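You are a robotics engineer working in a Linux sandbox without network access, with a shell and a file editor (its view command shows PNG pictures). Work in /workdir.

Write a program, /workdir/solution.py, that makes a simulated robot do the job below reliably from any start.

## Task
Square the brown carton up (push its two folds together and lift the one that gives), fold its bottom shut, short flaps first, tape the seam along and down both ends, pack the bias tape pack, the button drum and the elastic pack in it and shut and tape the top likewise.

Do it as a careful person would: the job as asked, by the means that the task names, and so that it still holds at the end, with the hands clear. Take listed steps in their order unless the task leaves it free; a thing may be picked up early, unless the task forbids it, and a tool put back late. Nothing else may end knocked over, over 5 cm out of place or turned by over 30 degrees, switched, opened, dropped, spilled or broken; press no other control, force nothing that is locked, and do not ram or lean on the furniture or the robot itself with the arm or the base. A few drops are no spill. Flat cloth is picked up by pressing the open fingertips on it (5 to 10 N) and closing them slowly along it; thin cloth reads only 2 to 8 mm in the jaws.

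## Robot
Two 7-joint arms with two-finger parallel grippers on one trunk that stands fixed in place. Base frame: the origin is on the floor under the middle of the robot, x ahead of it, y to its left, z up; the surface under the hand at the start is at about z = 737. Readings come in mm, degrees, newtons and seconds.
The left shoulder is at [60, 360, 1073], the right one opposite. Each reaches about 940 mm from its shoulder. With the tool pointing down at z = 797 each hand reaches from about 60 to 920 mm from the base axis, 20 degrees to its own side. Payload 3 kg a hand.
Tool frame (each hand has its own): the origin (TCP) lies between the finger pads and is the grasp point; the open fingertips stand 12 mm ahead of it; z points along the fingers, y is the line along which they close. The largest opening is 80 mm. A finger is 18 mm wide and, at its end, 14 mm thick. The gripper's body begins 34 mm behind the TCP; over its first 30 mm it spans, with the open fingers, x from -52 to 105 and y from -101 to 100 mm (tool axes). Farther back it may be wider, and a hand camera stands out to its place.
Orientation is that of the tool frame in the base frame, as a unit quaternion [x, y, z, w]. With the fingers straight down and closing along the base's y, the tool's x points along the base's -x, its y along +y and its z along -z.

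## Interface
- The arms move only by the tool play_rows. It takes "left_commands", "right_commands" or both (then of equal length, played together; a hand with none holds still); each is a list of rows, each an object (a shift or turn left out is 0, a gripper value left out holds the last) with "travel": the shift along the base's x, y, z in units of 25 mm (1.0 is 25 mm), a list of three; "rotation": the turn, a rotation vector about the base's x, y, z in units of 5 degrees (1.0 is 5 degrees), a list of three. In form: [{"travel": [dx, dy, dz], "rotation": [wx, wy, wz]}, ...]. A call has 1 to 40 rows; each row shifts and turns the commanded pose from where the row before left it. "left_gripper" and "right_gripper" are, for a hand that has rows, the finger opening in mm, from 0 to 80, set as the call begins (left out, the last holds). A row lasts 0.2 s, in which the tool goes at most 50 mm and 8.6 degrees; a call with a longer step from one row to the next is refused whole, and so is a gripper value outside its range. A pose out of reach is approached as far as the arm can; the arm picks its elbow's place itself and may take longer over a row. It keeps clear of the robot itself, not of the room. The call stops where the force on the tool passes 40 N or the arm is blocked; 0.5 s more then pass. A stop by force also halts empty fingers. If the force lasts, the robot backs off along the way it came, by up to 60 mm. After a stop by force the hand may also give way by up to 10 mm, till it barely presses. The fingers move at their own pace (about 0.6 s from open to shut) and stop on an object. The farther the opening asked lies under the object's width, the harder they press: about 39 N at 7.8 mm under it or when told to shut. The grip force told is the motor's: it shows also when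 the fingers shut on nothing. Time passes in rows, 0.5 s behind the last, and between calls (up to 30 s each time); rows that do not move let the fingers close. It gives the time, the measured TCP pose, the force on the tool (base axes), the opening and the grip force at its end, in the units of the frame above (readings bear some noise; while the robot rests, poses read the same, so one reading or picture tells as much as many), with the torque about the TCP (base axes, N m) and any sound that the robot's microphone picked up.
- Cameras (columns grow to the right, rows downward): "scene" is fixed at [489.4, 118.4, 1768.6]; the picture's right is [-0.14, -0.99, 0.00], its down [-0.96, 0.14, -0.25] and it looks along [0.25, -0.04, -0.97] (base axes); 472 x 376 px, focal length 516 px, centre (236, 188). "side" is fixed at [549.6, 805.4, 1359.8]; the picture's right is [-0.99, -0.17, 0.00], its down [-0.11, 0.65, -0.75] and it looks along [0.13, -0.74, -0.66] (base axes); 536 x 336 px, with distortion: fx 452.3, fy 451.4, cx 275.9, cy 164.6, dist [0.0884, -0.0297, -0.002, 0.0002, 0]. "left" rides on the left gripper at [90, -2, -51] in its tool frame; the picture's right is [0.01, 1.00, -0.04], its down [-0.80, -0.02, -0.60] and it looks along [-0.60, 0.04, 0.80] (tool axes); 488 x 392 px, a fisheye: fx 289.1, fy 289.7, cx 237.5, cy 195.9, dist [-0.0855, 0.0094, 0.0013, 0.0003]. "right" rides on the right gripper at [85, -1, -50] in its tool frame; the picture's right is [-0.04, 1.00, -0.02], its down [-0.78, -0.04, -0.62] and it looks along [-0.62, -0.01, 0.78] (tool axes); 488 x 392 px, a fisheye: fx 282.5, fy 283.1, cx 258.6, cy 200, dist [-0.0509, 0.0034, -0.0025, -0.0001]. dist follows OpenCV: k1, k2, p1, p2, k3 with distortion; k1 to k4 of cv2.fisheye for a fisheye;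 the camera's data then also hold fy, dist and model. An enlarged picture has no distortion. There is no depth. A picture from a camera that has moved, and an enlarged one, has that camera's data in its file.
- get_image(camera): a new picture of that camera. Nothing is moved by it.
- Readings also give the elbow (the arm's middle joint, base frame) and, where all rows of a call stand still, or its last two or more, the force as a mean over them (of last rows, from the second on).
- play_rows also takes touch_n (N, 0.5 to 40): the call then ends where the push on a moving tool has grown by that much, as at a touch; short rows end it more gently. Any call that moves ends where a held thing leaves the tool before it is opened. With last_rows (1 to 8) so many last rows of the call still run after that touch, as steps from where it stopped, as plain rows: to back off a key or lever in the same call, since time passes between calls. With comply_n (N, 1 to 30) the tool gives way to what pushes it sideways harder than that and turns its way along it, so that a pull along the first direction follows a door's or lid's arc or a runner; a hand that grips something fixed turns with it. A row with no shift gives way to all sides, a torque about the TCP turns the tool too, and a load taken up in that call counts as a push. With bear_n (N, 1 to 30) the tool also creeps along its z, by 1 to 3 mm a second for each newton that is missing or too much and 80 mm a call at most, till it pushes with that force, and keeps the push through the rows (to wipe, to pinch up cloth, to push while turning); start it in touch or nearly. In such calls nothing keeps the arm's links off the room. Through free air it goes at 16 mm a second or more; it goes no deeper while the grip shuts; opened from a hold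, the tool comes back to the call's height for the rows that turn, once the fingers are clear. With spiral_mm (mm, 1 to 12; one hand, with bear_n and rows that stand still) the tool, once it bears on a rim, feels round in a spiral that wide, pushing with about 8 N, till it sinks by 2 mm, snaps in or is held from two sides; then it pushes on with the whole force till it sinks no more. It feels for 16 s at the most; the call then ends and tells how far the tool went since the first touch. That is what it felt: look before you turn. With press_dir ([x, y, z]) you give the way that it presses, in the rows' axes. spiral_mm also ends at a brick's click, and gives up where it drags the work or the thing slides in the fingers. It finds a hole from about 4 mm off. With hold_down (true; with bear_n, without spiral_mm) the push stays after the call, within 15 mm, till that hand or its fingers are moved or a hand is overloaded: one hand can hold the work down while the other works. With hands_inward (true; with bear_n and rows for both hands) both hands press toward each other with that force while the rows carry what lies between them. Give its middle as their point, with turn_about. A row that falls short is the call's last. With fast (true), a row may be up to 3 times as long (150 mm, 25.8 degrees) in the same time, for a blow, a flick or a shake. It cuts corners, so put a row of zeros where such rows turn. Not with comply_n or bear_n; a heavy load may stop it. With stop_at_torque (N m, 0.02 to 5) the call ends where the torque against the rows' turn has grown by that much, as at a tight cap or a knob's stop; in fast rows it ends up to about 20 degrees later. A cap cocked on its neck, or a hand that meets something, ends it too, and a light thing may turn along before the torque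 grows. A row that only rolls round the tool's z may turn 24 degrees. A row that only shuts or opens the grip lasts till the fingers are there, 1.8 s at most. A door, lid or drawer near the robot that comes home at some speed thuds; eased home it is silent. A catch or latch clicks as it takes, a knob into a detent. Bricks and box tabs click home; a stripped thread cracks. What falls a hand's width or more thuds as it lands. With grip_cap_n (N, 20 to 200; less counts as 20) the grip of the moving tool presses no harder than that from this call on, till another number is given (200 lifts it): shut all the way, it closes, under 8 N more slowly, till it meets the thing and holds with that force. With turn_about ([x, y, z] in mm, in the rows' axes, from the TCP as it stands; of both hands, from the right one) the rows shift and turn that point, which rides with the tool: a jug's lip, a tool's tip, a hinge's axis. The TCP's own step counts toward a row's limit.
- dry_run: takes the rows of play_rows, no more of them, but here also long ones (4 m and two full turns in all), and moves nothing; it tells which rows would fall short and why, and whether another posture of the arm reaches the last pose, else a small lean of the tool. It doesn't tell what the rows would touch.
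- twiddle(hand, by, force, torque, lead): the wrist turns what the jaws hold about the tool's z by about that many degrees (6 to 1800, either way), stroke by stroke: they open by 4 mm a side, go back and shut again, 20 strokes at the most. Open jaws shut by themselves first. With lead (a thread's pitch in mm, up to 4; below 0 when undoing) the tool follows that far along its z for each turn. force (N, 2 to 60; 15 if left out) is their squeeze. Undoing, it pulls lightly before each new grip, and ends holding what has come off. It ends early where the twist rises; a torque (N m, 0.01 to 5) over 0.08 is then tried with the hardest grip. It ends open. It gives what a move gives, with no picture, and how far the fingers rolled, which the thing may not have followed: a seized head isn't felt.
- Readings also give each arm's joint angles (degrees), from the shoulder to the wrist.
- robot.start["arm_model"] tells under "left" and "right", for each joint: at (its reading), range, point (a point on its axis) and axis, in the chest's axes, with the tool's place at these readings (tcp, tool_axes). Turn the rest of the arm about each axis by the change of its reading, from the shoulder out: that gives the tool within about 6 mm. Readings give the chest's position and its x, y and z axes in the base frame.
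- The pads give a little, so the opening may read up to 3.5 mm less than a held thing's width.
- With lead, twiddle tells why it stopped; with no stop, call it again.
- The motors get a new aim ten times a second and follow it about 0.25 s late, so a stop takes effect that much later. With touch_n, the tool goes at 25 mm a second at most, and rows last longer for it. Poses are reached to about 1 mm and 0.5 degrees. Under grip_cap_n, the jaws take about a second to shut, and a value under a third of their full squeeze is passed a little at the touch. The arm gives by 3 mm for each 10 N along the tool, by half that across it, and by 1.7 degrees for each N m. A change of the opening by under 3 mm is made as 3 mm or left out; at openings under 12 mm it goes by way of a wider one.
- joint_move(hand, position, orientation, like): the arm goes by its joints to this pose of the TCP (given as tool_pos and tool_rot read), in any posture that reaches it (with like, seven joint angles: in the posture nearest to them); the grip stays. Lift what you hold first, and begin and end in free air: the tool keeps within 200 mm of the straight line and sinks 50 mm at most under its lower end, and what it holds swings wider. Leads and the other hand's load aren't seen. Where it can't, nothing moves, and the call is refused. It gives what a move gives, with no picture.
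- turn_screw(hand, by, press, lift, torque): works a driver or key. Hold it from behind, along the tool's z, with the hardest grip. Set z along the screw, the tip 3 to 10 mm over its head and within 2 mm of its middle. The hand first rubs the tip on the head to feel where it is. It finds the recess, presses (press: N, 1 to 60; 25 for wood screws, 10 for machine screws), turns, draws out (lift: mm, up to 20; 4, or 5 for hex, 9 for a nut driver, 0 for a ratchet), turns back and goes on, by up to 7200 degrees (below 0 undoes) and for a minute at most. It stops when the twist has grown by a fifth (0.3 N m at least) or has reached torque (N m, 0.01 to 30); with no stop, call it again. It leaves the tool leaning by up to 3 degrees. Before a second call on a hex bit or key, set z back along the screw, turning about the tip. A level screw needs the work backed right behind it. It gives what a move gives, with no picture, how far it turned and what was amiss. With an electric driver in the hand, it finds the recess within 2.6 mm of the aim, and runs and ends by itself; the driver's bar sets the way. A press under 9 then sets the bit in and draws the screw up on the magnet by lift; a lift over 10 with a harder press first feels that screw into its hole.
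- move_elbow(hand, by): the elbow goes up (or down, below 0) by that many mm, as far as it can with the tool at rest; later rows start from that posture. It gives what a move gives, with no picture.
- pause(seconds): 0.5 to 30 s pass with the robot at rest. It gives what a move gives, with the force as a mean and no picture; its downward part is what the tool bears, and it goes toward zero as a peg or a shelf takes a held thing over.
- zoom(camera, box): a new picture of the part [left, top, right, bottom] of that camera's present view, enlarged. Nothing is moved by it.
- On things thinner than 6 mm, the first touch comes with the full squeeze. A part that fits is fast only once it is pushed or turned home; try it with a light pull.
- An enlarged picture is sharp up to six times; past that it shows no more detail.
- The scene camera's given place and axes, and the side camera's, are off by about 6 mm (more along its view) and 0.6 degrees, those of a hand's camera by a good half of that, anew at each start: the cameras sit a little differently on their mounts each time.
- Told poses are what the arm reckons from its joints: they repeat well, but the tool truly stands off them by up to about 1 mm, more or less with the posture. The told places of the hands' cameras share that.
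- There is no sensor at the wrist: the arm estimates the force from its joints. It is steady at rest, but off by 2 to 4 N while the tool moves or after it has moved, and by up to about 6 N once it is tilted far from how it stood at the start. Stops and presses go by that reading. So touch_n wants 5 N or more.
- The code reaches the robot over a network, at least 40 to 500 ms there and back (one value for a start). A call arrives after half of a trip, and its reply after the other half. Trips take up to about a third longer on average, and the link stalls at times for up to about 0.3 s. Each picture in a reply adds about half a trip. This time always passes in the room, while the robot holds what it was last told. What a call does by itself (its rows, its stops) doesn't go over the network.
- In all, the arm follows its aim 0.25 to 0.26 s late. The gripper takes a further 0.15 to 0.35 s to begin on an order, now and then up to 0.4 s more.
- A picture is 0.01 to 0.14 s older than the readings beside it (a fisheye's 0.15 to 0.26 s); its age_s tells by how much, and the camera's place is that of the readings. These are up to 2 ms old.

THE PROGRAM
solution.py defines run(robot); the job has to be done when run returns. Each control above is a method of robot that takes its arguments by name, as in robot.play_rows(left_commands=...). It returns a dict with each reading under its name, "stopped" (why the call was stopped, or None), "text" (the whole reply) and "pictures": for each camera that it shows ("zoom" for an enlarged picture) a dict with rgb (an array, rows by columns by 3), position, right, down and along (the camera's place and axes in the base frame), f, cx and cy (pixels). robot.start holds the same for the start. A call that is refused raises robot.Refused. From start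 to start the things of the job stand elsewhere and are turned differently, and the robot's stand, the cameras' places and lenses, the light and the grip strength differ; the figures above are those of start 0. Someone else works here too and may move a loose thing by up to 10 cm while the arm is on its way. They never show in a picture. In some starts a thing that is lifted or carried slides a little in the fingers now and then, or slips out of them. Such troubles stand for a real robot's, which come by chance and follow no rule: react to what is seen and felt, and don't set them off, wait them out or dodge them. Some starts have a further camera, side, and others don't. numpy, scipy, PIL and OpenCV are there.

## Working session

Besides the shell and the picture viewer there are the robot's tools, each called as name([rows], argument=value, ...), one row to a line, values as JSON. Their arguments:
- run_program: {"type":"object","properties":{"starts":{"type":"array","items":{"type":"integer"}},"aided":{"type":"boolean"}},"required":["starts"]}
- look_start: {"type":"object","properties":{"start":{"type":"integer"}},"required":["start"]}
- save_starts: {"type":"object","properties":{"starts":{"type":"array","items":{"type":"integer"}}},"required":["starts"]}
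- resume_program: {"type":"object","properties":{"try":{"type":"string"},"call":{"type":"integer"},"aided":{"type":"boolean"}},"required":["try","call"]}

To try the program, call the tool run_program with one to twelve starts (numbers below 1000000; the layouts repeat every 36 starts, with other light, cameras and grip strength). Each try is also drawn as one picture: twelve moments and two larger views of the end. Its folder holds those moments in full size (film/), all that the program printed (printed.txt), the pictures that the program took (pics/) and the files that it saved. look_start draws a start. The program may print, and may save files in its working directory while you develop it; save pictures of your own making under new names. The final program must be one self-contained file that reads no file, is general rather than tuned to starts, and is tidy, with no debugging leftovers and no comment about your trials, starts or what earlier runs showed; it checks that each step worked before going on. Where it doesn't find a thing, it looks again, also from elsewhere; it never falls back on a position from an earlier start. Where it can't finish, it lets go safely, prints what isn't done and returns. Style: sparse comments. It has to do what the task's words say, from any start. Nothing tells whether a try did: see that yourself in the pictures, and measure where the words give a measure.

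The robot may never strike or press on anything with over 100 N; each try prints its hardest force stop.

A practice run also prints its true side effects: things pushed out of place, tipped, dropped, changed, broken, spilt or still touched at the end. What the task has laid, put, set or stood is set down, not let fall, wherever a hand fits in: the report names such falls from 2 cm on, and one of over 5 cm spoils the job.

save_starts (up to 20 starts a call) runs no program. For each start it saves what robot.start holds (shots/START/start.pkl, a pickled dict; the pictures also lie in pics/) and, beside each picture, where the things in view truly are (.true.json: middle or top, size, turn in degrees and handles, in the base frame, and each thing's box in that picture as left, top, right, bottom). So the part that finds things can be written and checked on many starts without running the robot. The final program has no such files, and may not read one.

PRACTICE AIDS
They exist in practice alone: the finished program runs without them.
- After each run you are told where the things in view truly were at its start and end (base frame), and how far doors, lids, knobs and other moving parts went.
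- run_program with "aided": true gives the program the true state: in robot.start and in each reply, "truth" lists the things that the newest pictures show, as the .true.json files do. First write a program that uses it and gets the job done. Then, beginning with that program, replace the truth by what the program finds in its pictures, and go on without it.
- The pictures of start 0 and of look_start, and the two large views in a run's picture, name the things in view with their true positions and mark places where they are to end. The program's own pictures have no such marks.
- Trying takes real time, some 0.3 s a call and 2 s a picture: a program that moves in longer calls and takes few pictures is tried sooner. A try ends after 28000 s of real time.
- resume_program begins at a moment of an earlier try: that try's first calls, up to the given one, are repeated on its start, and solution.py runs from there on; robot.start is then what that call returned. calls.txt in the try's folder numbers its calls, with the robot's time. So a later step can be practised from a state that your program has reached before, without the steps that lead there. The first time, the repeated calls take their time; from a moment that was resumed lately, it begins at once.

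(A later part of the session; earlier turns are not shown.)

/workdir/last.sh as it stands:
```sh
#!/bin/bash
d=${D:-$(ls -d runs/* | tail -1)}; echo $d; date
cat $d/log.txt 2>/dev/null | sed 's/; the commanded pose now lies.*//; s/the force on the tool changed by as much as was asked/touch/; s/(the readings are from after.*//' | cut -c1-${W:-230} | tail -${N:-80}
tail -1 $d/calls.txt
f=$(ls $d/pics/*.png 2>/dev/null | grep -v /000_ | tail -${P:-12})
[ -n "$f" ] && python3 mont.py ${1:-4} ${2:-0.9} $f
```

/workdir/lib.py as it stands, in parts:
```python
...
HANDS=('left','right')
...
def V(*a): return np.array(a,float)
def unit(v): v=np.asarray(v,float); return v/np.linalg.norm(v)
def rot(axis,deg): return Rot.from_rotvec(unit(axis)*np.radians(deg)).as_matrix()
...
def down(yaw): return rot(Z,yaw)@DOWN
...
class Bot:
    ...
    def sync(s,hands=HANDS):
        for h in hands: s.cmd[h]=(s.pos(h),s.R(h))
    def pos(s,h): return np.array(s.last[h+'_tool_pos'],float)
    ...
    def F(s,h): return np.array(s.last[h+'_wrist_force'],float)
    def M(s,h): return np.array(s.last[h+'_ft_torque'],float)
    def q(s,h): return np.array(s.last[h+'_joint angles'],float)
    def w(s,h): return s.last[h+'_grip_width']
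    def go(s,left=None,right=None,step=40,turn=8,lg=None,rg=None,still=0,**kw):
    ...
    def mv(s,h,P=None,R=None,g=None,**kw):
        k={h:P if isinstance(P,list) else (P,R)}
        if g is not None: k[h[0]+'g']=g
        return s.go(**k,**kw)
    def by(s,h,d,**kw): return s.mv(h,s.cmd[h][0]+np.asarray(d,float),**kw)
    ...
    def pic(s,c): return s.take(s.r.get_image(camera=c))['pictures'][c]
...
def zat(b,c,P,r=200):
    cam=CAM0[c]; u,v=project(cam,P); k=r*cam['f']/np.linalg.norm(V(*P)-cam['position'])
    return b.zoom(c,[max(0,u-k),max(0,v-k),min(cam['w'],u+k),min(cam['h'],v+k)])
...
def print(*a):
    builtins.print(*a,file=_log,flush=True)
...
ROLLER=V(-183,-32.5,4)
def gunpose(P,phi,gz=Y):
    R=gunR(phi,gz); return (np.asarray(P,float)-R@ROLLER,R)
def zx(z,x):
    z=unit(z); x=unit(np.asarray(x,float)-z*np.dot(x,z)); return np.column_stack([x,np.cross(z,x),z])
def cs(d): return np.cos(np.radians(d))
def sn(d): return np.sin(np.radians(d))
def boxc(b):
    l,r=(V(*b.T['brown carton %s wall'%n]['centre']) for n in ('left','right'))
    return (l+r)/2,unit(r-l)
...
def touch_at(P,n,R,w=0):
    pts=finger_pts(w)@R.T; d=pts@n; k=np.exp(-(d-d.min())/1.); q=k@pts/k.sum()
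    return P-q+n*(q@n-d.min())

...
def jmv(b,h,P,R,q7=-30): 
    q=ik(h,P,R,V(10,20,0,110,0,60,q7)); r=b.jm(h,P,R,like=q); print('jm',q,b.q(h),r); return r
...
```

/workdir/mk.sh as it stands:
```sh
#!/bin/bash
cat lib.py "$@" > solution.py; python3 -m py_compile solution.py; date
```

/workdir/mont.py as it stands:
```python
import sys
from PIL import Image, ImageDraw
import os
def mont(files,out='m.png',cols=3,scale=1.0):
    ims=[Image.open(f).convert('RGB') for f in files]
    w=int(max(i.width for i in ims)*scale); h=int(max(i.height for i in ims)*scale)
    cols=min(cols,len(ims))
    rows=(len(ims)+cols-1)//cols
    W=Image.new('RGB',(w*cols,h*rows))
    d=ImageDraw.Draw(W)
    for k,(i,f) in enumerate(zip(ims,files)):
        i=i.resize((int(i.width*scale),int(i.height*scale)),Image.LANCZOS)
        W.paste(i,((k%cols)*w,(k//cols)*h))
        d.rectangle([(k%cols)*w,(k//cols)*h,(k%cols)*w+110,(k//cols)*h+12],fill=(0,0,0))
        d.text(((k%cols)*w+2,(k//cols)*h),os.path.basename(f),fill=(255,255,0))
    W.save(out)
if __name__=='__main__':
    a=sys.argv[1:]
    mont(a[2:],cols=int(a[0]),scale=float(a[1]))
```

```bash
cd /workdir && P=14 ./last.sh 4 0.9
```

```text
runs/028_start0
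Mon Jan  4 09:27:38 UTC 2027
(108, 14, 60) roller [106.    0.1  18.8] F [ 5.7 -0.8 19.3] M0.72 FR [-0.  -1.  16.4] 21.9
(110, 15, 40) roller [105.7   0.3  16.2] F [ 1.7 -1.   8.2] M0.88 FR [-0.4 -1.  16.7] 22.2
(120, 17, 40) roller [119.9   0.5  14.6] F [ 5.  -1.9  4.4] M0.19 FR [-0.8 -1.1 16.8] 22.2
(131, 14, 38) roller [132.3   1.2   7.2] F [ 4.2 -1.3 -2.8] M-0.35 FR [-1.1 -1.1 17. ] 21.9
(133, 0, 38) roller [134.7   1.3  -6.5] F [ 4.4 -1.6 -0.1] M-0.46 FR [-1. -1. 17.] 21.9
(130, -8, 38) roller [131.3   1.  -15.4] F [ 6.3 -1.7 -1. ] M-0.40 FR [-1.  -0.9 17. ] 21.9
   >> heard: rip
(122, -10, 38) roller [127.6   1.7 -18.2] F [10.  -2.4 -0.6] M-0.98 FR [-1.1 -0.9 17.2] 21.9
   >> heard: rip
(122, -30, 38) roller [127.1   2.6 -37.7] F [ 9.1 -2.6  0. ] M-1.01 FR [-1.2 -1.  17.2] 21.9
(122, -50, 38) roller [127.2   2.2 -57.8] F [ 8.  -0.9  0.4] M-0.93 FR [-1.2 -1.  17.1] 21.9
 t232 L 811,160,993 F 8.0,0.7,0.4 R 608,56,930 F -1.0,-1.2,17.1 W87 B[90 90 90 90] T[? 0 0 2] c 581,28,864 y12 t90
[ -0.6  48.1   2.4  80.3  96.4  78.9 101.6] [ 10.   31.9  24.9 103.5  32.4  39.7 -95.5]
(124, -55, 50) roller [131.    2.5 -60.3] F [16.  -1.5 -0.5] M-0.90 FR [-1.6 -1.1 17.3] 21.9
(130, -62, 60) roller [141.3   3.2 -60.9] F [23.1 -1.  11.5] M-1.08 FR [-5.4 -0.6 17.3] 22.2
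   >> stopped in row 4 (left hand): the force on the tool passed its limit at 40 N 
(135, -70, 70) roller [148.    2.1 -60.5] F [ 6.1 -1.  -3.3] M-0.29 FR [ 2.4 -0.7  1.1] 22.2
   >> heard: snap
(138, -80, 80) roller [139.2  -0.1 -78.8] F [6.6 0.1 1. ] M-0.21 FR [ 2.1  0.1 -0.4] 22.2
(145, -90, 85) roller [146.3   0.5 -89.2] F [ 8.7  0.4 -0.1] M-0.30 FR [ 2.6 -0.  -0.2] 21.9
(170, -80, 85) roller [170.7   0.4 -79.3] F [ 3.7 -1.  -1.7] M-0.15 FR [ 3.   0.1 -0.2] 21.9
(220, 0, 85) roller [220.5  -0.7   0.9] F [ 3.9 -0.6 -3.1] M-0.23 FR [ 3.2  0.5 -0.2] 21.9
   >> right hand out of reach, approached as far as the arm can: row 3 (row 3: the arm is stretched; short by 23.0 mm and 0.0 degrees)
q [  8.   21.8 -18.1 100.5   7.5  59.2  -2.9] [  32.9   69.6   18.8   24.8  -17.9   87.1 -151.4]
180 258.1 s play_rows
```

View /workdir/m.png

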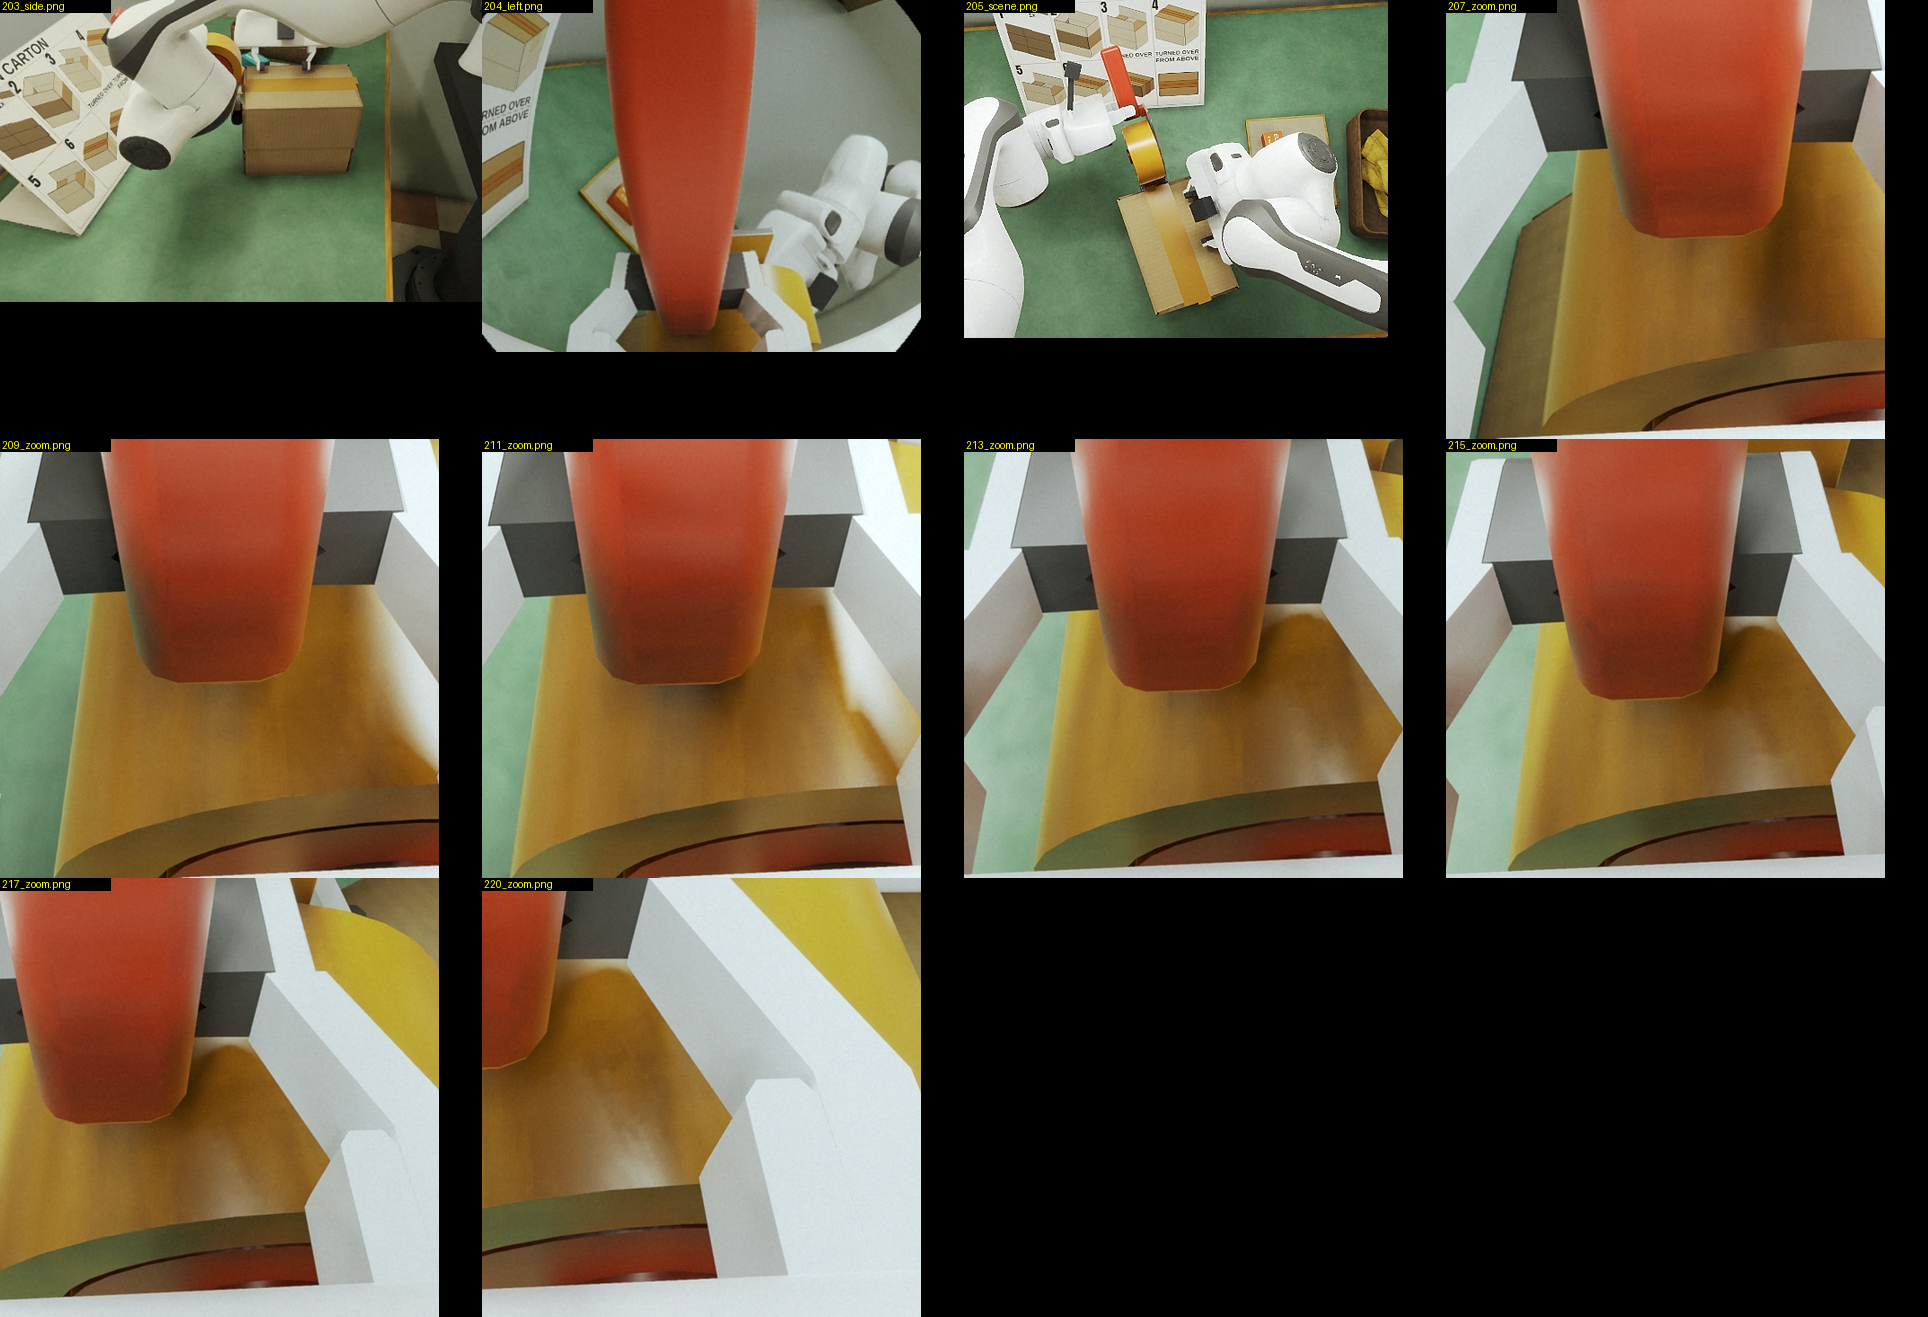

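```bash
cd /workdir && cut -c1-170 runs/023_start0/log.txt | tail -22; for d in runs/00[1-4]*; do echo $d; ls $d/pics | grep png | tr '\n' ' '; echo; done
```

```text
   >> heard: rip
(-10, 13, 100) roller [-10.1  -0.6  15.3] F [-2.1  2.7 13.7] M-1.00 22.5 box [  0.5 -77.2 -46. ]
   >> heard: rip, rip
(40, 13, 95) roller [40.7 -0.7 15.9] F [-1.3  2.1 15.1] M-0.77 22.5 box [  0.5 -77.2 -46. ]
   >> heard: rip
(80, 13, 90) roller [79.6 -1.3 16.6] F [ 0.5  2.7 18.6] M-0.61 22.8 box [  0.5 -77.2 -46. ]
   >> heard: rip
(104, 14, 80) roller [96.8 -0.9 17.8] F [-0.9  3.  18.6] M0.59 21.9 box [  1.6 -76.3 -46. ]
(106, 14, 60) roller [97.2  0.1 17.5] F [0.9 1.8 8.2] M0.93 21.9 box [  0.6 -76.2 -46. ]
(110, 15, 38) roller [105.5   0.5  17.3] F [ 1.8  4.  -1.8] M0.43 21.9 box [  0.6 -76.2 -46. ]
(118, 12, 38) roller [113.4  -0.3  16. ] F [4.4 2.1 1.5] M0.62 21.9 box [  0.6 -76.2 -46. ]
(123, 4, 38) roller [119.5   1.7   4.2] F [ 3.3  2.8 -6.3] M-0.15 21.9 box [ -6.4 -75.7 -46. ]
(123, -10, 36) roller [119.6   1.6  -8.8] F [ 3.1  3.8 -5.9] M-0.19 21.9 box [ -6.4 -75.7 -46. ]
(120, -30, 34) roller [116.8   1.2 -28.9] F [ 3.2  1.4 -4.9] M-0.05 21.9 box [ -9.5 -76.5 -46. ]
(117, -50, 34) roller [113.6   0.5 -48.9] F [ 3.1  3.  -7.3] M-0.05 21.9 box [-12.5 -76.4 -46. ]
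(117, -50, 45) roller [113.    0.3 -50. ] F [ 3.9  2.9 -7. ] M-0.11 21.9 box [-13.5 -76.3 -46. ]
(117, -50, 55) roller [113.2   0.5 -51.2] F [ 3.5  0.8 -6.3] M-0.05 21.9 box [-15.4 -76.2 -46. ]
(117, -50, 65) roller [111.7   1.1 -52.1] F [ 3.8  2.6 -7.9] M-0.04 21.9 box [-26.5 -76.4 -46. ]
(117, -50, 75) roller [110.9   0.5 -52.8] F [ 4.   2.2 -6.7] M0.02 21.9 box [-42.5 -76.4 -46. ]
(140, -50, 75) roller [135.8   0.1 -53.3] F [ 0.5  3.3 -6.7] M-0.03 21.9 box [-42.5 -76.4 -46. ]
   >> heard: snap
(170, -30, 75) roller [165.4   0.6 -32.9] F [ 1.8  2.3 -7.7] M-0.11 21.9 box [-42.5 -76.4 -46. ]
runs/002_start0
000_left.png 000_right.png 000_scene.png 000_side.png 001_zoom.png 002_zoom.png 004_left.png 005_zoom.png 006_zoom.png 
runs/004_start0
000_left.png 000_right.png 000_scene.png 000_side.png 002_zoom.png 005_right.png 007_right.png 010_right.png 027_zoom.png 037_zoom.png 038_right.png 039_left.png 
```

```bash
cd /workdir && python3 mont.py 3 1.2 runs/002_start0/pics/00[1256]_zoom.png runs/002_start0/pics/004_left.png $(ls runs/023_start0/pics/*zoom.png | tail -4)
```

```text
(no output)
```

View /workdir/m.png

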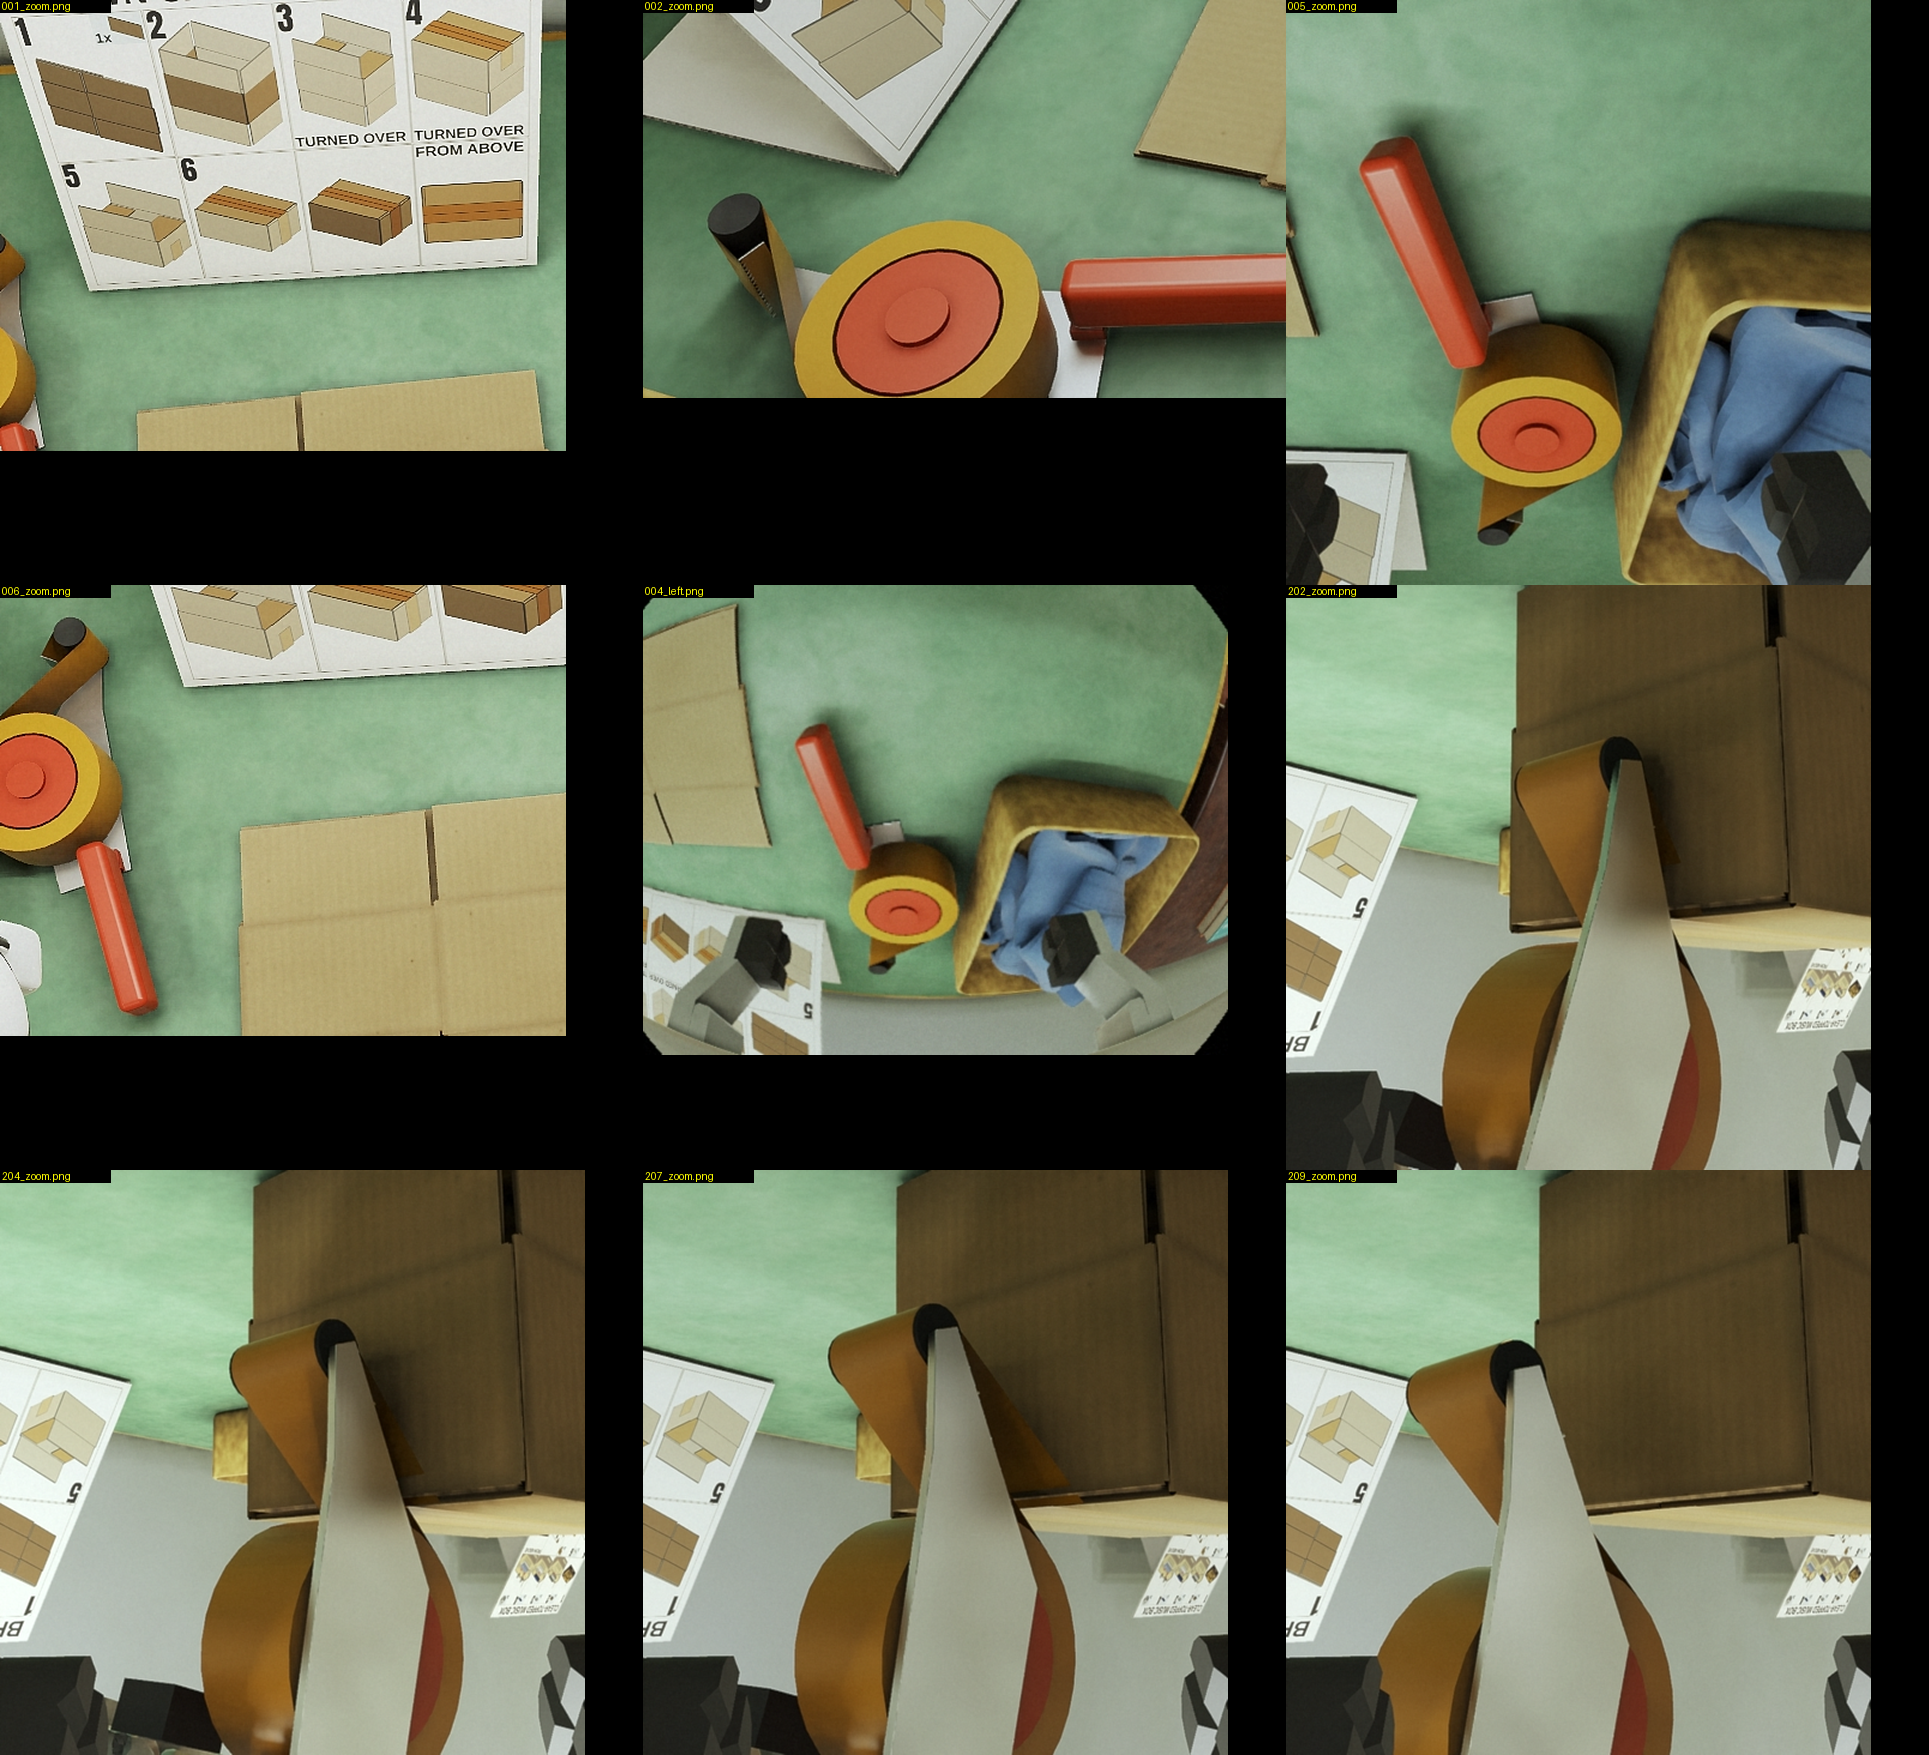

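```bash
cd /workdir && for e in 6 7 8 9 11 12; do echo "# e$e"; cat exp/e$e.py | cut -c1-220; done; sed -n 157,163p runs/028_start0/calls.txt | tr '\n' ';'
```

```text
# e6
def run(robot):
    b=Bot(robot); t0=time.time()
    def st(t):
        print(t,'roller',b.pos('left')+b.R('left')@ROLLER,'F',b.F('left'),'M',b.M('left')*10,'w',b.w('left'),'q',b.q('left').round())
    b.mv('right',V(670,30,790),down(90),g=0); b.mv('right',V(670,30,757),step=8)
    b.mv('left',*gunpose(V(570,180,850),60),step=25,turn=6,still=2); st('a')
    b.mv('left',*gunpose(V(570,180,772),60),step=15,still=2); st('b')
    for z in (766,763,760,757):
        b.mv('left',*gunpose(V(570,180,z),60),still=2); st(z)
    for x in (580,600,620):
        b.mv('left',*gunpose(V(x,180,757),60),step=8,still=2); st(x)
    zat(b,'scene',V(600,180,750),90)
    for x,z in ((630,762),(650,775),(680,780),(670,780)):
        b.mv('left',*gunpose(V(x,180,z),60),step=8,still=2); st((x,z))
    zat(b,'scene',V(620,180,750),90); zat(b,'side',V(620,180,750),90)
    for x,z in ((690,765),(690,757),(710,757)):
        b.mv('left',*gunpose(V(x,180,z),60),step=8,still=2); st((x,z))
    zat(b,'scene',V(640,180,750),90); zat(b,'side',V(640,180,750),90)
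    b.mv('left',*gunpose(V(740,180,765),60),step=8,still=2); st('up')
    for phi in (80,100,115,125,135,140,145):
        b.mv('left',[gunpose(V(740+max(0,phi-120)*.3,180,765+max(0,phi-120)*.5),p) for p in (phi-5,phi)],step=25,still=2); st(phi)
    b.mv('left',*gunpose(V(760,180,820),145),step=8,still=2); st('up')
    b.mv('left',*gunpose(V(700,300,900),90),step=20,still=2); st('away')
    zat(b,'scene',V(660,180,750),120); zat(b,'side',V(660,180,750),120)
# e7
def run(robot):
    b=Bot(robot); t0=time.time()
    def st(t):
        print(t,'roller',b.pos('left')+b.R('left')@ROLLER,'F',b.F('left'),'M',b.M('left')*10)
    b.mv('right',V(670,130,790),down(90),g=0); b.mv('right',V(670,130,757),step=8)
    y=304
    b.mv('left',*gunpose(V(690,y,850),40),step=25,turn=6,still=2); st('a')
    b.mv('left',*gunpose(V(690,y,758),40),step=10,still=2); st('b')
    for x in (710,740,770):
        b.mv('left',*gunpose(V(x,y,756),40),step=8,still=2); st(x)
    zat(b,'scene',V(700,y,750),120)
    b.mv('left',*gunpose(V(780,y,790),40),step=8,still=2); st('up')
    zat(b,'scene',V(700,y,750),120)
    b.mv('left',*gunpose(V(700,450,900),60),step=20,still=2); st('away')
    zat(b,'scene',V(700,y,750),160); print(list(b.T))
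# e8
def zx(z,x):
    z=unit(z); x=unit(np.asarray(x,float)-z*np.dot(x,z)); return np.column_stack([x,np.cross(z,x),z])
def run(robot):
    b=Bot(robot); b.pic('side')
    ux=-Y; uy=X; c=V(536,172,737); RL=down(-90); RR=down(90)
    b.st('0')
    piv=c+ux*110+Z*2
    def rad(th): return ux*np.cos(np.radians(th))+Z*np.sin(np.radians(th))
    def vee(th,d,g=None):
        g=np.interp(th,[20,90,140],[20,55,80]); 
        return (piv+rad(th)*(152+d)+rad(g)*6,zx(-rad(g),-X))
    b.mv('left',c-ux*124+Z*16,rot(X,-32)@RL)
    b.mv('right',V(536,-140,900),g=12)
    b.mv('right',vee(25,50)[0]+Z*80,vee(60,0)[1])
    b.mv('right',vee(25,25)[0],vee(60,0)[1]); b.st('near')
    b.mv('right',vee(27,-5)[0]+Z*2,vee(60,0)[1],step=6); b.st('on')
    for th,d in ((40,-6),(55,-6),(70,-7),(82,-9)):
        b.mv('right',vee(th,d)[0],vee(max(th,60),0)[1],step=10); b.st('th%d'%th)
    b.pic('right')
    b.mv('left',c-ux*150+Z*30,step=20); b.st('left out')
    b.mv('left',c-ux*180+Z*230,step=40); b.pic('side')
    for th in (90,100,110,120,130,140,130,120,110,100,90,80):
        b.mv('right',*vee(th,np.interp(th,[90,115,140],[-9,-3,-2]) if b.wall()<th else 0),step=10); b.st('th%d'%th)
    b.by('right',Z*40+ux*20); b.st('rel'); b.pause(10); b.st('10s'); b.pic('side')
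# e9
def run(robot):
    b=Bot(robot); b.pic('side'); b.st('0')
    b.mv('right',[(V(536,140,890),None),(V(536,100,925),None),(V(536,40,940),None)],step=15) and b.mv('right',V(536,40,960),step=15); b.st('off')
    b.go(left=(V(500,450,1000),down(60)),right=(V(500,-200,1000),down(-60)),lg=40,rg=40); b.pic('scene'); b.st('away')
    b.pic('side'); b.st('away')
    c,ux=boxc(b); print(c,ux)
    def two(c,gap,roll,ux=ux):
        x=rot(-ux,roll)@Z
        return (c-ux*(124+gap),zx(ux,x)),(c+ux*(124+gap),zx(-ux,x))
    def go2(*ps,**k): return b.go(left=[p[0] for p in ps],right=[p[1] for p in ps],**k)
    go2(two(c+Z*100,50,0)); go2(two(c,15,0),step=20); b.st('near')
    go2(two(c,2,0),step=5); b.st('2')
    go2(two(c,-3,0),step=3); b.st('-3')
    c2=V(500,120,737+127)
    go2(two(c+Z*80,-3,0),two(c2+Z*40,-3,90,-Y),step=15); b.st('up'); b.pic('side')
    go2(two(c2,-3,90,-Y),step=8); b.st('down')
    go2(two(c2,30,90,-Y),step=8) and go2(two(c2,30,90,-Y),step=8); b.st('rel')
    go2(two(c2+Z*150,150,0,-Y)); b.pic('side'); b.st('away'); zat(b,'scene',c2,200); b.st('away')
    for t in b.T.values():
        if 'brown' in t['name']: print({k:v for k,v in t.items() if k in('name','centre','axis','pivot','now')})
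# e11
def run(robot):
    b=Bot(robot); c=V(501,121,910); u=-Y; v=X
    def B(a,bb,w): return c+u*a+v*bb+Z*w
    RL=zx(u,Z); RR=zx(-Z,-v)
    def short(s,a,r,R,off=0):
        inn=-s*u; d=Z*cs(a)+inn*sn(a); n=-inn*cs(a)+Z*sn(a)
        return touch_at(B(s*112,-38,0)+d*r+n*(2+off),n,R),R
    def long(s,a,r,R,at,off=0,w=0):
        inn=-s*v; d=Z*cs(a)+inn*sn(a); n=-inn*cs(a)+Z*sn(a)
        return touch_at(B(at,s*77,4)+d*r+n*(2+off),n,R,w),R
    b.go(left=short(-1,0,110,RL,60),right=short(1,0,110,RR,60),lg=0,rg=0)
    b.go(left=short(-1,0,62,RL,8),right=short(1,0,56,RR,12),step=20); b.pic('side'); b.st('near')
    for a in (15,30,45,60,75,90):
        b.go(left=short(-1,a,min(56,40/sn(a)),RL),right=short(1,a,56,RR),step=8); b.st(a)
    b.go(left=short(-1,90,31,RL,-4),right=(B(45,-38,18),RR),step=8); b.st('press')
    b.mv('right',B(45,-38,20),g=80,still=4); b.st('open')
    b.mv('right',[(B(0,-38,22),RR),(B(0,-38,12),RR)],step=8); b.st('both'); b.pic('side'); b.pic('left')
    b.mv('left',[(B(-95,-38,25),RL),(B(-170,-38,40),RL)],step=15); b.st('left off')
    RF=zx(-Z*cs(65)-v*sn(65),Z)
    b.mv('left',[(B(-230,60,110),zx(-Z,-v)),(B(-200,170,100),RF),long(1,0,66,RF,-40,60)])
    b.mv('left',*long(1,0,66,RF,-40,8),step=15); b.st('far'); b.pic('side'); b.pic('left')
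    for a in (15,30,45,60,75,90):
        b.mv('left',*long(1,a,np.interp(a,[0,90],[64,48]),RF,-40),step=8); b.st(a)
    b.by('left',-4*Z,step=4); b.st('press'); b.pic('side'); b.pic('left')
    b.mv('right',B(0,-30,125),step=20); b.st('right up')
    RH=zx(-Z*cs(25)-u*sn(25),u)
    b.mv('right',[(B(80,-130,125),RH),long(-1,0,58,RH,75,12,20)],g=20); b.st('near')
    for a in (15,30,45,60,75,87):
        b.mv('right',*long(-1,a,58,RH,75,0,20),step=8); b.st(a)
    P=touch_at(B(75,0,6),Z,RH)
    b.mv('right',[(P+4*Z,RH),(P-6*Z,RH)],step=8); b.st('hold')
    b.by('left',Z*30+v*30,step=15); b.by('left',Z*100+v*30-u*150); b.st('free'); b.pic('side'); b.pic('right'); zat(b,'scene',c,160); b.st('free')
    print(b.T['red tape gun'])
# e12
def run(robot):
    b=Bot(robot); c=V(501,125,910); u=-Y; v=X
    def B(a,bb,w): return c+u*a+v*bb+Z*w
    def long(s,a,r,R,at,off=0,w=0):
        inn=-s*v; d=Z*cs(a)+inn*sn(a); n=-inn*cs(a)+Z*sn(a)
        return touch_at(B(at,s*77,4)+d*r+n*(2+off),n,R,w),R
    def edge(a,at=-93,r=60,off=0):
        d=Z*cs(a)-v*sn(a); return B(at,77,4)+d*r+(v*cs(a)+Z*sn(a))*off,zx(u,d)
    b.mv('left',B(-300,0,130)); jmv(b,'left',B(-260,77,130),edge(0)[1])
    b.mv('left',*edge(0,-150),g=40); b.pic('left'); b.mv('left',*edge(0),step=15); b.mv('left',g=0,still=4); b.st('grip'); print(b.w('left'))
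    for a in (15,30,45,55,65):
        b.mv('left',*edge(a),turn=6); b.st(a)
    b.pic('side'); b.pic('left')
    b.mv('right',B(0,-38,125),step=20); b.st('right up')
    RH=zx(-Z*cs(25)-u*sn(25),u)
    c=V(458,240,910)
    b.mv('left',*edge(65),step=12); b.st('moved'); b.pic('side'); b.pic('scene'); b.st('moved')
    b.mv('right',[(B(60,-130,125),RH),long(-1,0,58,RH,30,12,20)],g=20); b.st('near')
    for a in (15,30,45,60,75,90):
        b.mv('right',*long(-1,a,58,RH,30,0,20),step=8); b.st(a)
    b.by('right',-4*Z,step=4); b.st('press'); b.pic('side')
    b.mv('left',[edge(50),edge(35)]); b.mv('left',g=20,still=4); b.mv('left',*edge(35,-140),step=15); b.st('rel'); b.pic('side'); b.pic('left')
157 229.3 s play_rows;158 230.9 s play_rows;159 232.5 s play_rows;160 232.6 s get_image;161 232.7 s get_image;162 232.8 s get_image;163 234.8 s play_rows;
```

```bash
cd /workdir && cat > exp/e22.py <<'E'
def run(robot):
    b=Bot(robot); c=V(568.5,103.5,910); u=unit(V(98,20.1,0)); v=np.cross(Z,u)
    def B(a,bb,w): return c+u*a+v*bb+Z*w
    A=np.array([u,v,Z])
    def st(t):
        print(t,'roller',A@(b.pos('left')+b.R('left')@ROLLER-c),'F',A@b.F('left'),'M%.2f'%(b.M('left')@v),'FR',A@b.F('right'),b.w('left'))
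    def g(a,w,phi,vv=0): return gunpose(B(a,vv,w),phi,v)
    for p in ((145,-58,45),(165,-58,55),(185,-58,65),(200,-58,72),(215,-58,80),(230,-58,85)):
        b.mv('left',*g(*p),step=8,turn=5,still=2); st(p)
    b.by('right',Z*30,still=2); b.sync()
    R=down(12); P=V(816,498,737+33)+rot(Z,12)@V(-42,-18,0)
    b.mv('left',[g(190,60,60,150),(P+Z*150,R)]); b.mv('left',P+Z*10,step=20); b.mv('left',P-Z*1,step=4); b.st('down'); b.mv('left',g=50,still=4); b.mv('left',P+Z*150); b.pic('left'); print(b.T['red tape gun'])
    b.pic('side'); cc,uu=boxc(b); c[:2]=cc[:2]; u=unit(uu*V(1,1,0)); v=np.cross(Z,u); print(c,u*100)
    def two(h,gap,roll,pitch,du=0):
        out=[]
        for s in (1,-1):
            x=-Z*cs(roll)-u*sn(roll); R=rot(u,s*pitch)@zx(-s*v,x)
            out.append((touch_at(B(du,s*(79+gap),h-173),s*v,R,50),R))
        return out
    def go2(*ps,**k): return b.go(left=[p[0] for p in ps],right=[p[1] for p in ps],**k)
    for h,p in zip(HANDS,two(230,100,0,40)):
        print(p[1][:,2]); jmv(b,h,*p,q7=-130)
    go2(two(113,20,0,40),step=25,lg=50,rg=50); b.pic('scene'); b.st('near'); print(b.q('left'),b.q('right'))
    go2(two(113,-6,0,40),step=6); b.st('press')
    go2(two(150,-6,0,30),two(195,-6,10,0),two(195,-6,90,0),step=20); b.pic('scene'); b.st('90'); print(b.q('left'),b.q('right')); zat(b,'scene',c+Z*130,130)
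    go2(two(175,-6,170,0),two(120,-6,180,30),two(75,-6,180,40),step=20); b.pic('scene'); b.st('180'); print(b.q('left'),b.q('right'))
    go2(two(65,-6,180,40),step=4); b.st('down')
    go2(two(65,25,180,40),step=8); b.st('rel')
    go2(two(230,100,180,40)); b.pic('scene'); b.pic('left'); b.pic('right'); b.st('away')
    for t in b.T.values():
        if 'wall' in t['name']: print({k:v for k,v in t.items() if k in('name','centre','now')})
E
./mk.sh exp/e22.py
```

```text
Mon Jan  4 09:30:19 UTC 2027
```

resume_program(try="028_start0", call=159, aided=true)

```text
start 0: the program crashed; ended at 245 s after 8 calls; force stops 0; side effects: tape gun is still touched; picture: runs/029_start0/film.png
truly, at the start (base frame, mm): brown carton middle [676.0, 270.0, 739.0], turned -92.0 degrees; bias tape pack middle [707.0, -217.0, 765.0], turned -46.0 degrees; brown carton inside top [631.0, 272.0, 816.0], turned -92.0 degrees; button drum middle [677.0, -121.0, 766.0], turned -99.0 degrees; elastic pack middle [766.0, -140.0, 764.0], turned 176.0 degrees; brown carton left bottom flap middle [592.0, 309.0, 745.0], turned to 0.0 degrees (shut 90.0, open 0.0); brown carton front bottom flap middle [587.0, 274.0, 739.0], turned to 0.0 degrees (shut 90.0, open 0.0); brown carton left wall middle [677.0, 305.0, 745.0], turned to 2.0 degrees (shut 90.0, open 0.0); brown carton back bottom flap middle [581.0, 124.0, 748.0], turned to 0.0 degrees (shut 90.0, open 0.0); brown carton right bottom flap middle [583.0, 89.0, 741.0], turned to -0.0 degrees (shut 90.0, open 0.0); brown carton back wall middle [669.0, 120.0, 748.0], turned to 178.0 degrees (shut 90.0, open 0.0); brown carton left top flap middle [762.0, 301.0, 745.0], turned to 0.0 degrees (shut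 90.0, open 0.0); brown carton front top flap middle [765.0, 266.0, 739.0], turned to 0.0 degrees (shut 90.0, open 0.0); order board middle [725.0, -175.0, 743.0], turned -99.0 degrees; brown carton right wall middle [668.0, 85.0, 741.0], turned to 2.0 degrees (shut 90.0, open 0.0); small yellow t-shirt middle [645.0, -415.0, 790.0], its own corners (two of the hem, then the upper outer ends) [[634.0, -493.0, 760.0], [640.0, -421.0, 760.0], [752.0, -387.0, 760.0], [559.0, -453.0, 760.0]], the middle of its top edge [685.0, -337.0, 764.0], 20% lying open
truly, at the end (base frame, mm): brown carton middle [581.0, 27.0, 864.0], turned 12.0 degrees; bias tape pack middle [712.0, -230.0, 765.0], turned -41.0 degrees; brown carton inside top [565.0, 102.0, 908.0], turned 12.0 degrees; elastic pack middle [764.0, -150.0, 764.0], turned -179.0 degrees; brown carton front bottom flap middle [573.0, 64.0, 914.0], turned to 90.3 degrees (shut 90.0, open 0.0); red tape gun middle [766.0, 380.0, 1028.0], turned 85.0 degrees; brown carton right bottom flap middle [640.0, 119.0, 910.0], turned to 90.0 degrees (shut 90.0, open 0.0); brown carton back bottom flap middle [564.0, 141.0, 914.0], turned to 90.3 degrees (shut 90.0, open 0.0); brown carton left bottom flap middle [497.0, 86.0, 910.0], turned to 90.0 degrees (shut 90.0, open 0.0); brown carton right wall middle [678.0, 125.0, 864.0], turned to 87.5 degrees (shut 90.0, open 0.0); brown carton back wall middle [556.0, 178.0, 864.0], turned to 92.5 degrees (shut 90.0, open 0.0); brown carton left wall middle [459.0, 80.0, 864.0], turned to 87.5 degrees (shut 90.0, open 0.0); brown carton front top flap middle [581.0, 27.0, 775.0], turned to 0.7 degrees (shut 90.0, open 0.0); brown carton right top flap middle [678.0, 125.0, 779.0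], turned to 0.1 degrees (shut 90.0, open 0.0); brown carton back top flap middle [556.0, 177.0, 775.0], turned to 1.1 degrees (shut 90.0, open 0.0); brown carton left top flap middle [459.0, 80.0, 779.0], turned to -0.0 degrees (shut 90.0, open 0.0)
truly, parts that move: brown carton left bottom flap turns from 90 (shut) to 0 (open) degrees: 0 at the start, 0 to 90 on the way, 90 at the end; brown carton front bottom flap turns from 90 (shut) to 0 (open) degrees: 0 at the start, 0 to 90.3 on the way, 90.3 at the end; brown carton left wall turns from 90 (shut) to 0 (open) degrees: 2 at the start, 2 to 87.5 on the way, 87.5 at the end; brown carton back bottom flap turns from 90 (shut) to 0 (open) degrees: 0 at the start, 0 to 90.3 on the way, 90.3 at the end; brown carton right bottom flap turns from 90 (shut) to 0 (open) degrees: -0 at the start, -0 to 90 on the way, 90 at the end; brown carton back wall turns from 90 (shut) to 0 (open) degrees: 178 at the start, 92.5 to 178 on the way, 92.5 at the end; brown carton left top flap turns from 90 (shut) to 0 (open) degrees: 0 at the start, 0 to 0 on the way, -0 at the end; brown carton front top flap turns from 90 (shut) to 0 (open) degrees: 0 at the start, 0 to 0.7 on the way, 0.7 at the end
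Traceback (most recent call last):
  File "solution.py", line 169, in run
    b.mv('left',[g(190,60,60,150),(P+Z*150,R)]); b.mv('left',P+Z*10,step=20); b.mv('left',P-Z*1,step=4); b.st('down'); b.mv('left',g=50,still=4); b.mv('left',P+Z*150); b.pic('left'); print(b.T['red tape gun'])
    ~~~~^^^^^^^^^^^^^^^^^^^^^^^^^^^^^^^^^^^^^^^
  File "solution.py", line 71, in mv
    return s.go(**k,**kw)
           ~~~~^^^^^^^^^^
  File "solution.py", line 63, in go
    s.sync(paths); print('q',s.q('left'),s.q('right')); raise RuntimeError('reach')
                                                        ^^^^^^^^^^^^^^^^^^^^^^^^^^^
RuntimeError: reach
```

```bash
cd /workdir && P=9 ./last.sh 3 1.0
```

```text
runs/029_start0
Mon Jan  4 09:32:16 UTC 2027
(145, -58, 45) roller [139.6   0.8 -56.7] F [ 3.4 -0.6 -2.7] M-0.36 FR [-1.  -0.7 16.9] 21.9
(165, -58, 55) roller [159.4   0.5 -57. ] F [ 5.2 -1.8 -2.2] M-0.41 FR [-0.8 -0.9 16.9] 21.9
(185, -58, 65) roller [179.    0.1 -58.3] F [ 4.5 -1.1 -2.4] M-0.25 FR [-0.9 -0.9 17. ] 21.9
(200, -58, 72) roller [193.8   0.6 -58.8] F [ 5.8 -2.4 -2.6] M-0.28 FR [-0.8 -0.8 16.9] 21.9
(215, -58, 80) roller [209.3   0.9 -59.2] F [ 6.8 -0.4 -2.2] M-0.22 FR [-0.8 -0.8 16.9] 21.9
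   >> heard: snap
(230, -58, 85) roller [225.3  -0.6 -59.3] F [ 4.  -1.1 -3.5] M-0.23 FR [-0.9 -0.8 16.9] 21.9
   >> left hand out of reach, approached as far as the arm can: row 12 (row 12: the arm is stretched; short by 14.0 mm and 7.0 degrees)
q [-14.9  68.3  -4.7  24.9  65.6 116.6  77.1] [  9.7  30.   25.  103.3  31.9  41.8 -93.9]
167 245.0 s play_rows
```

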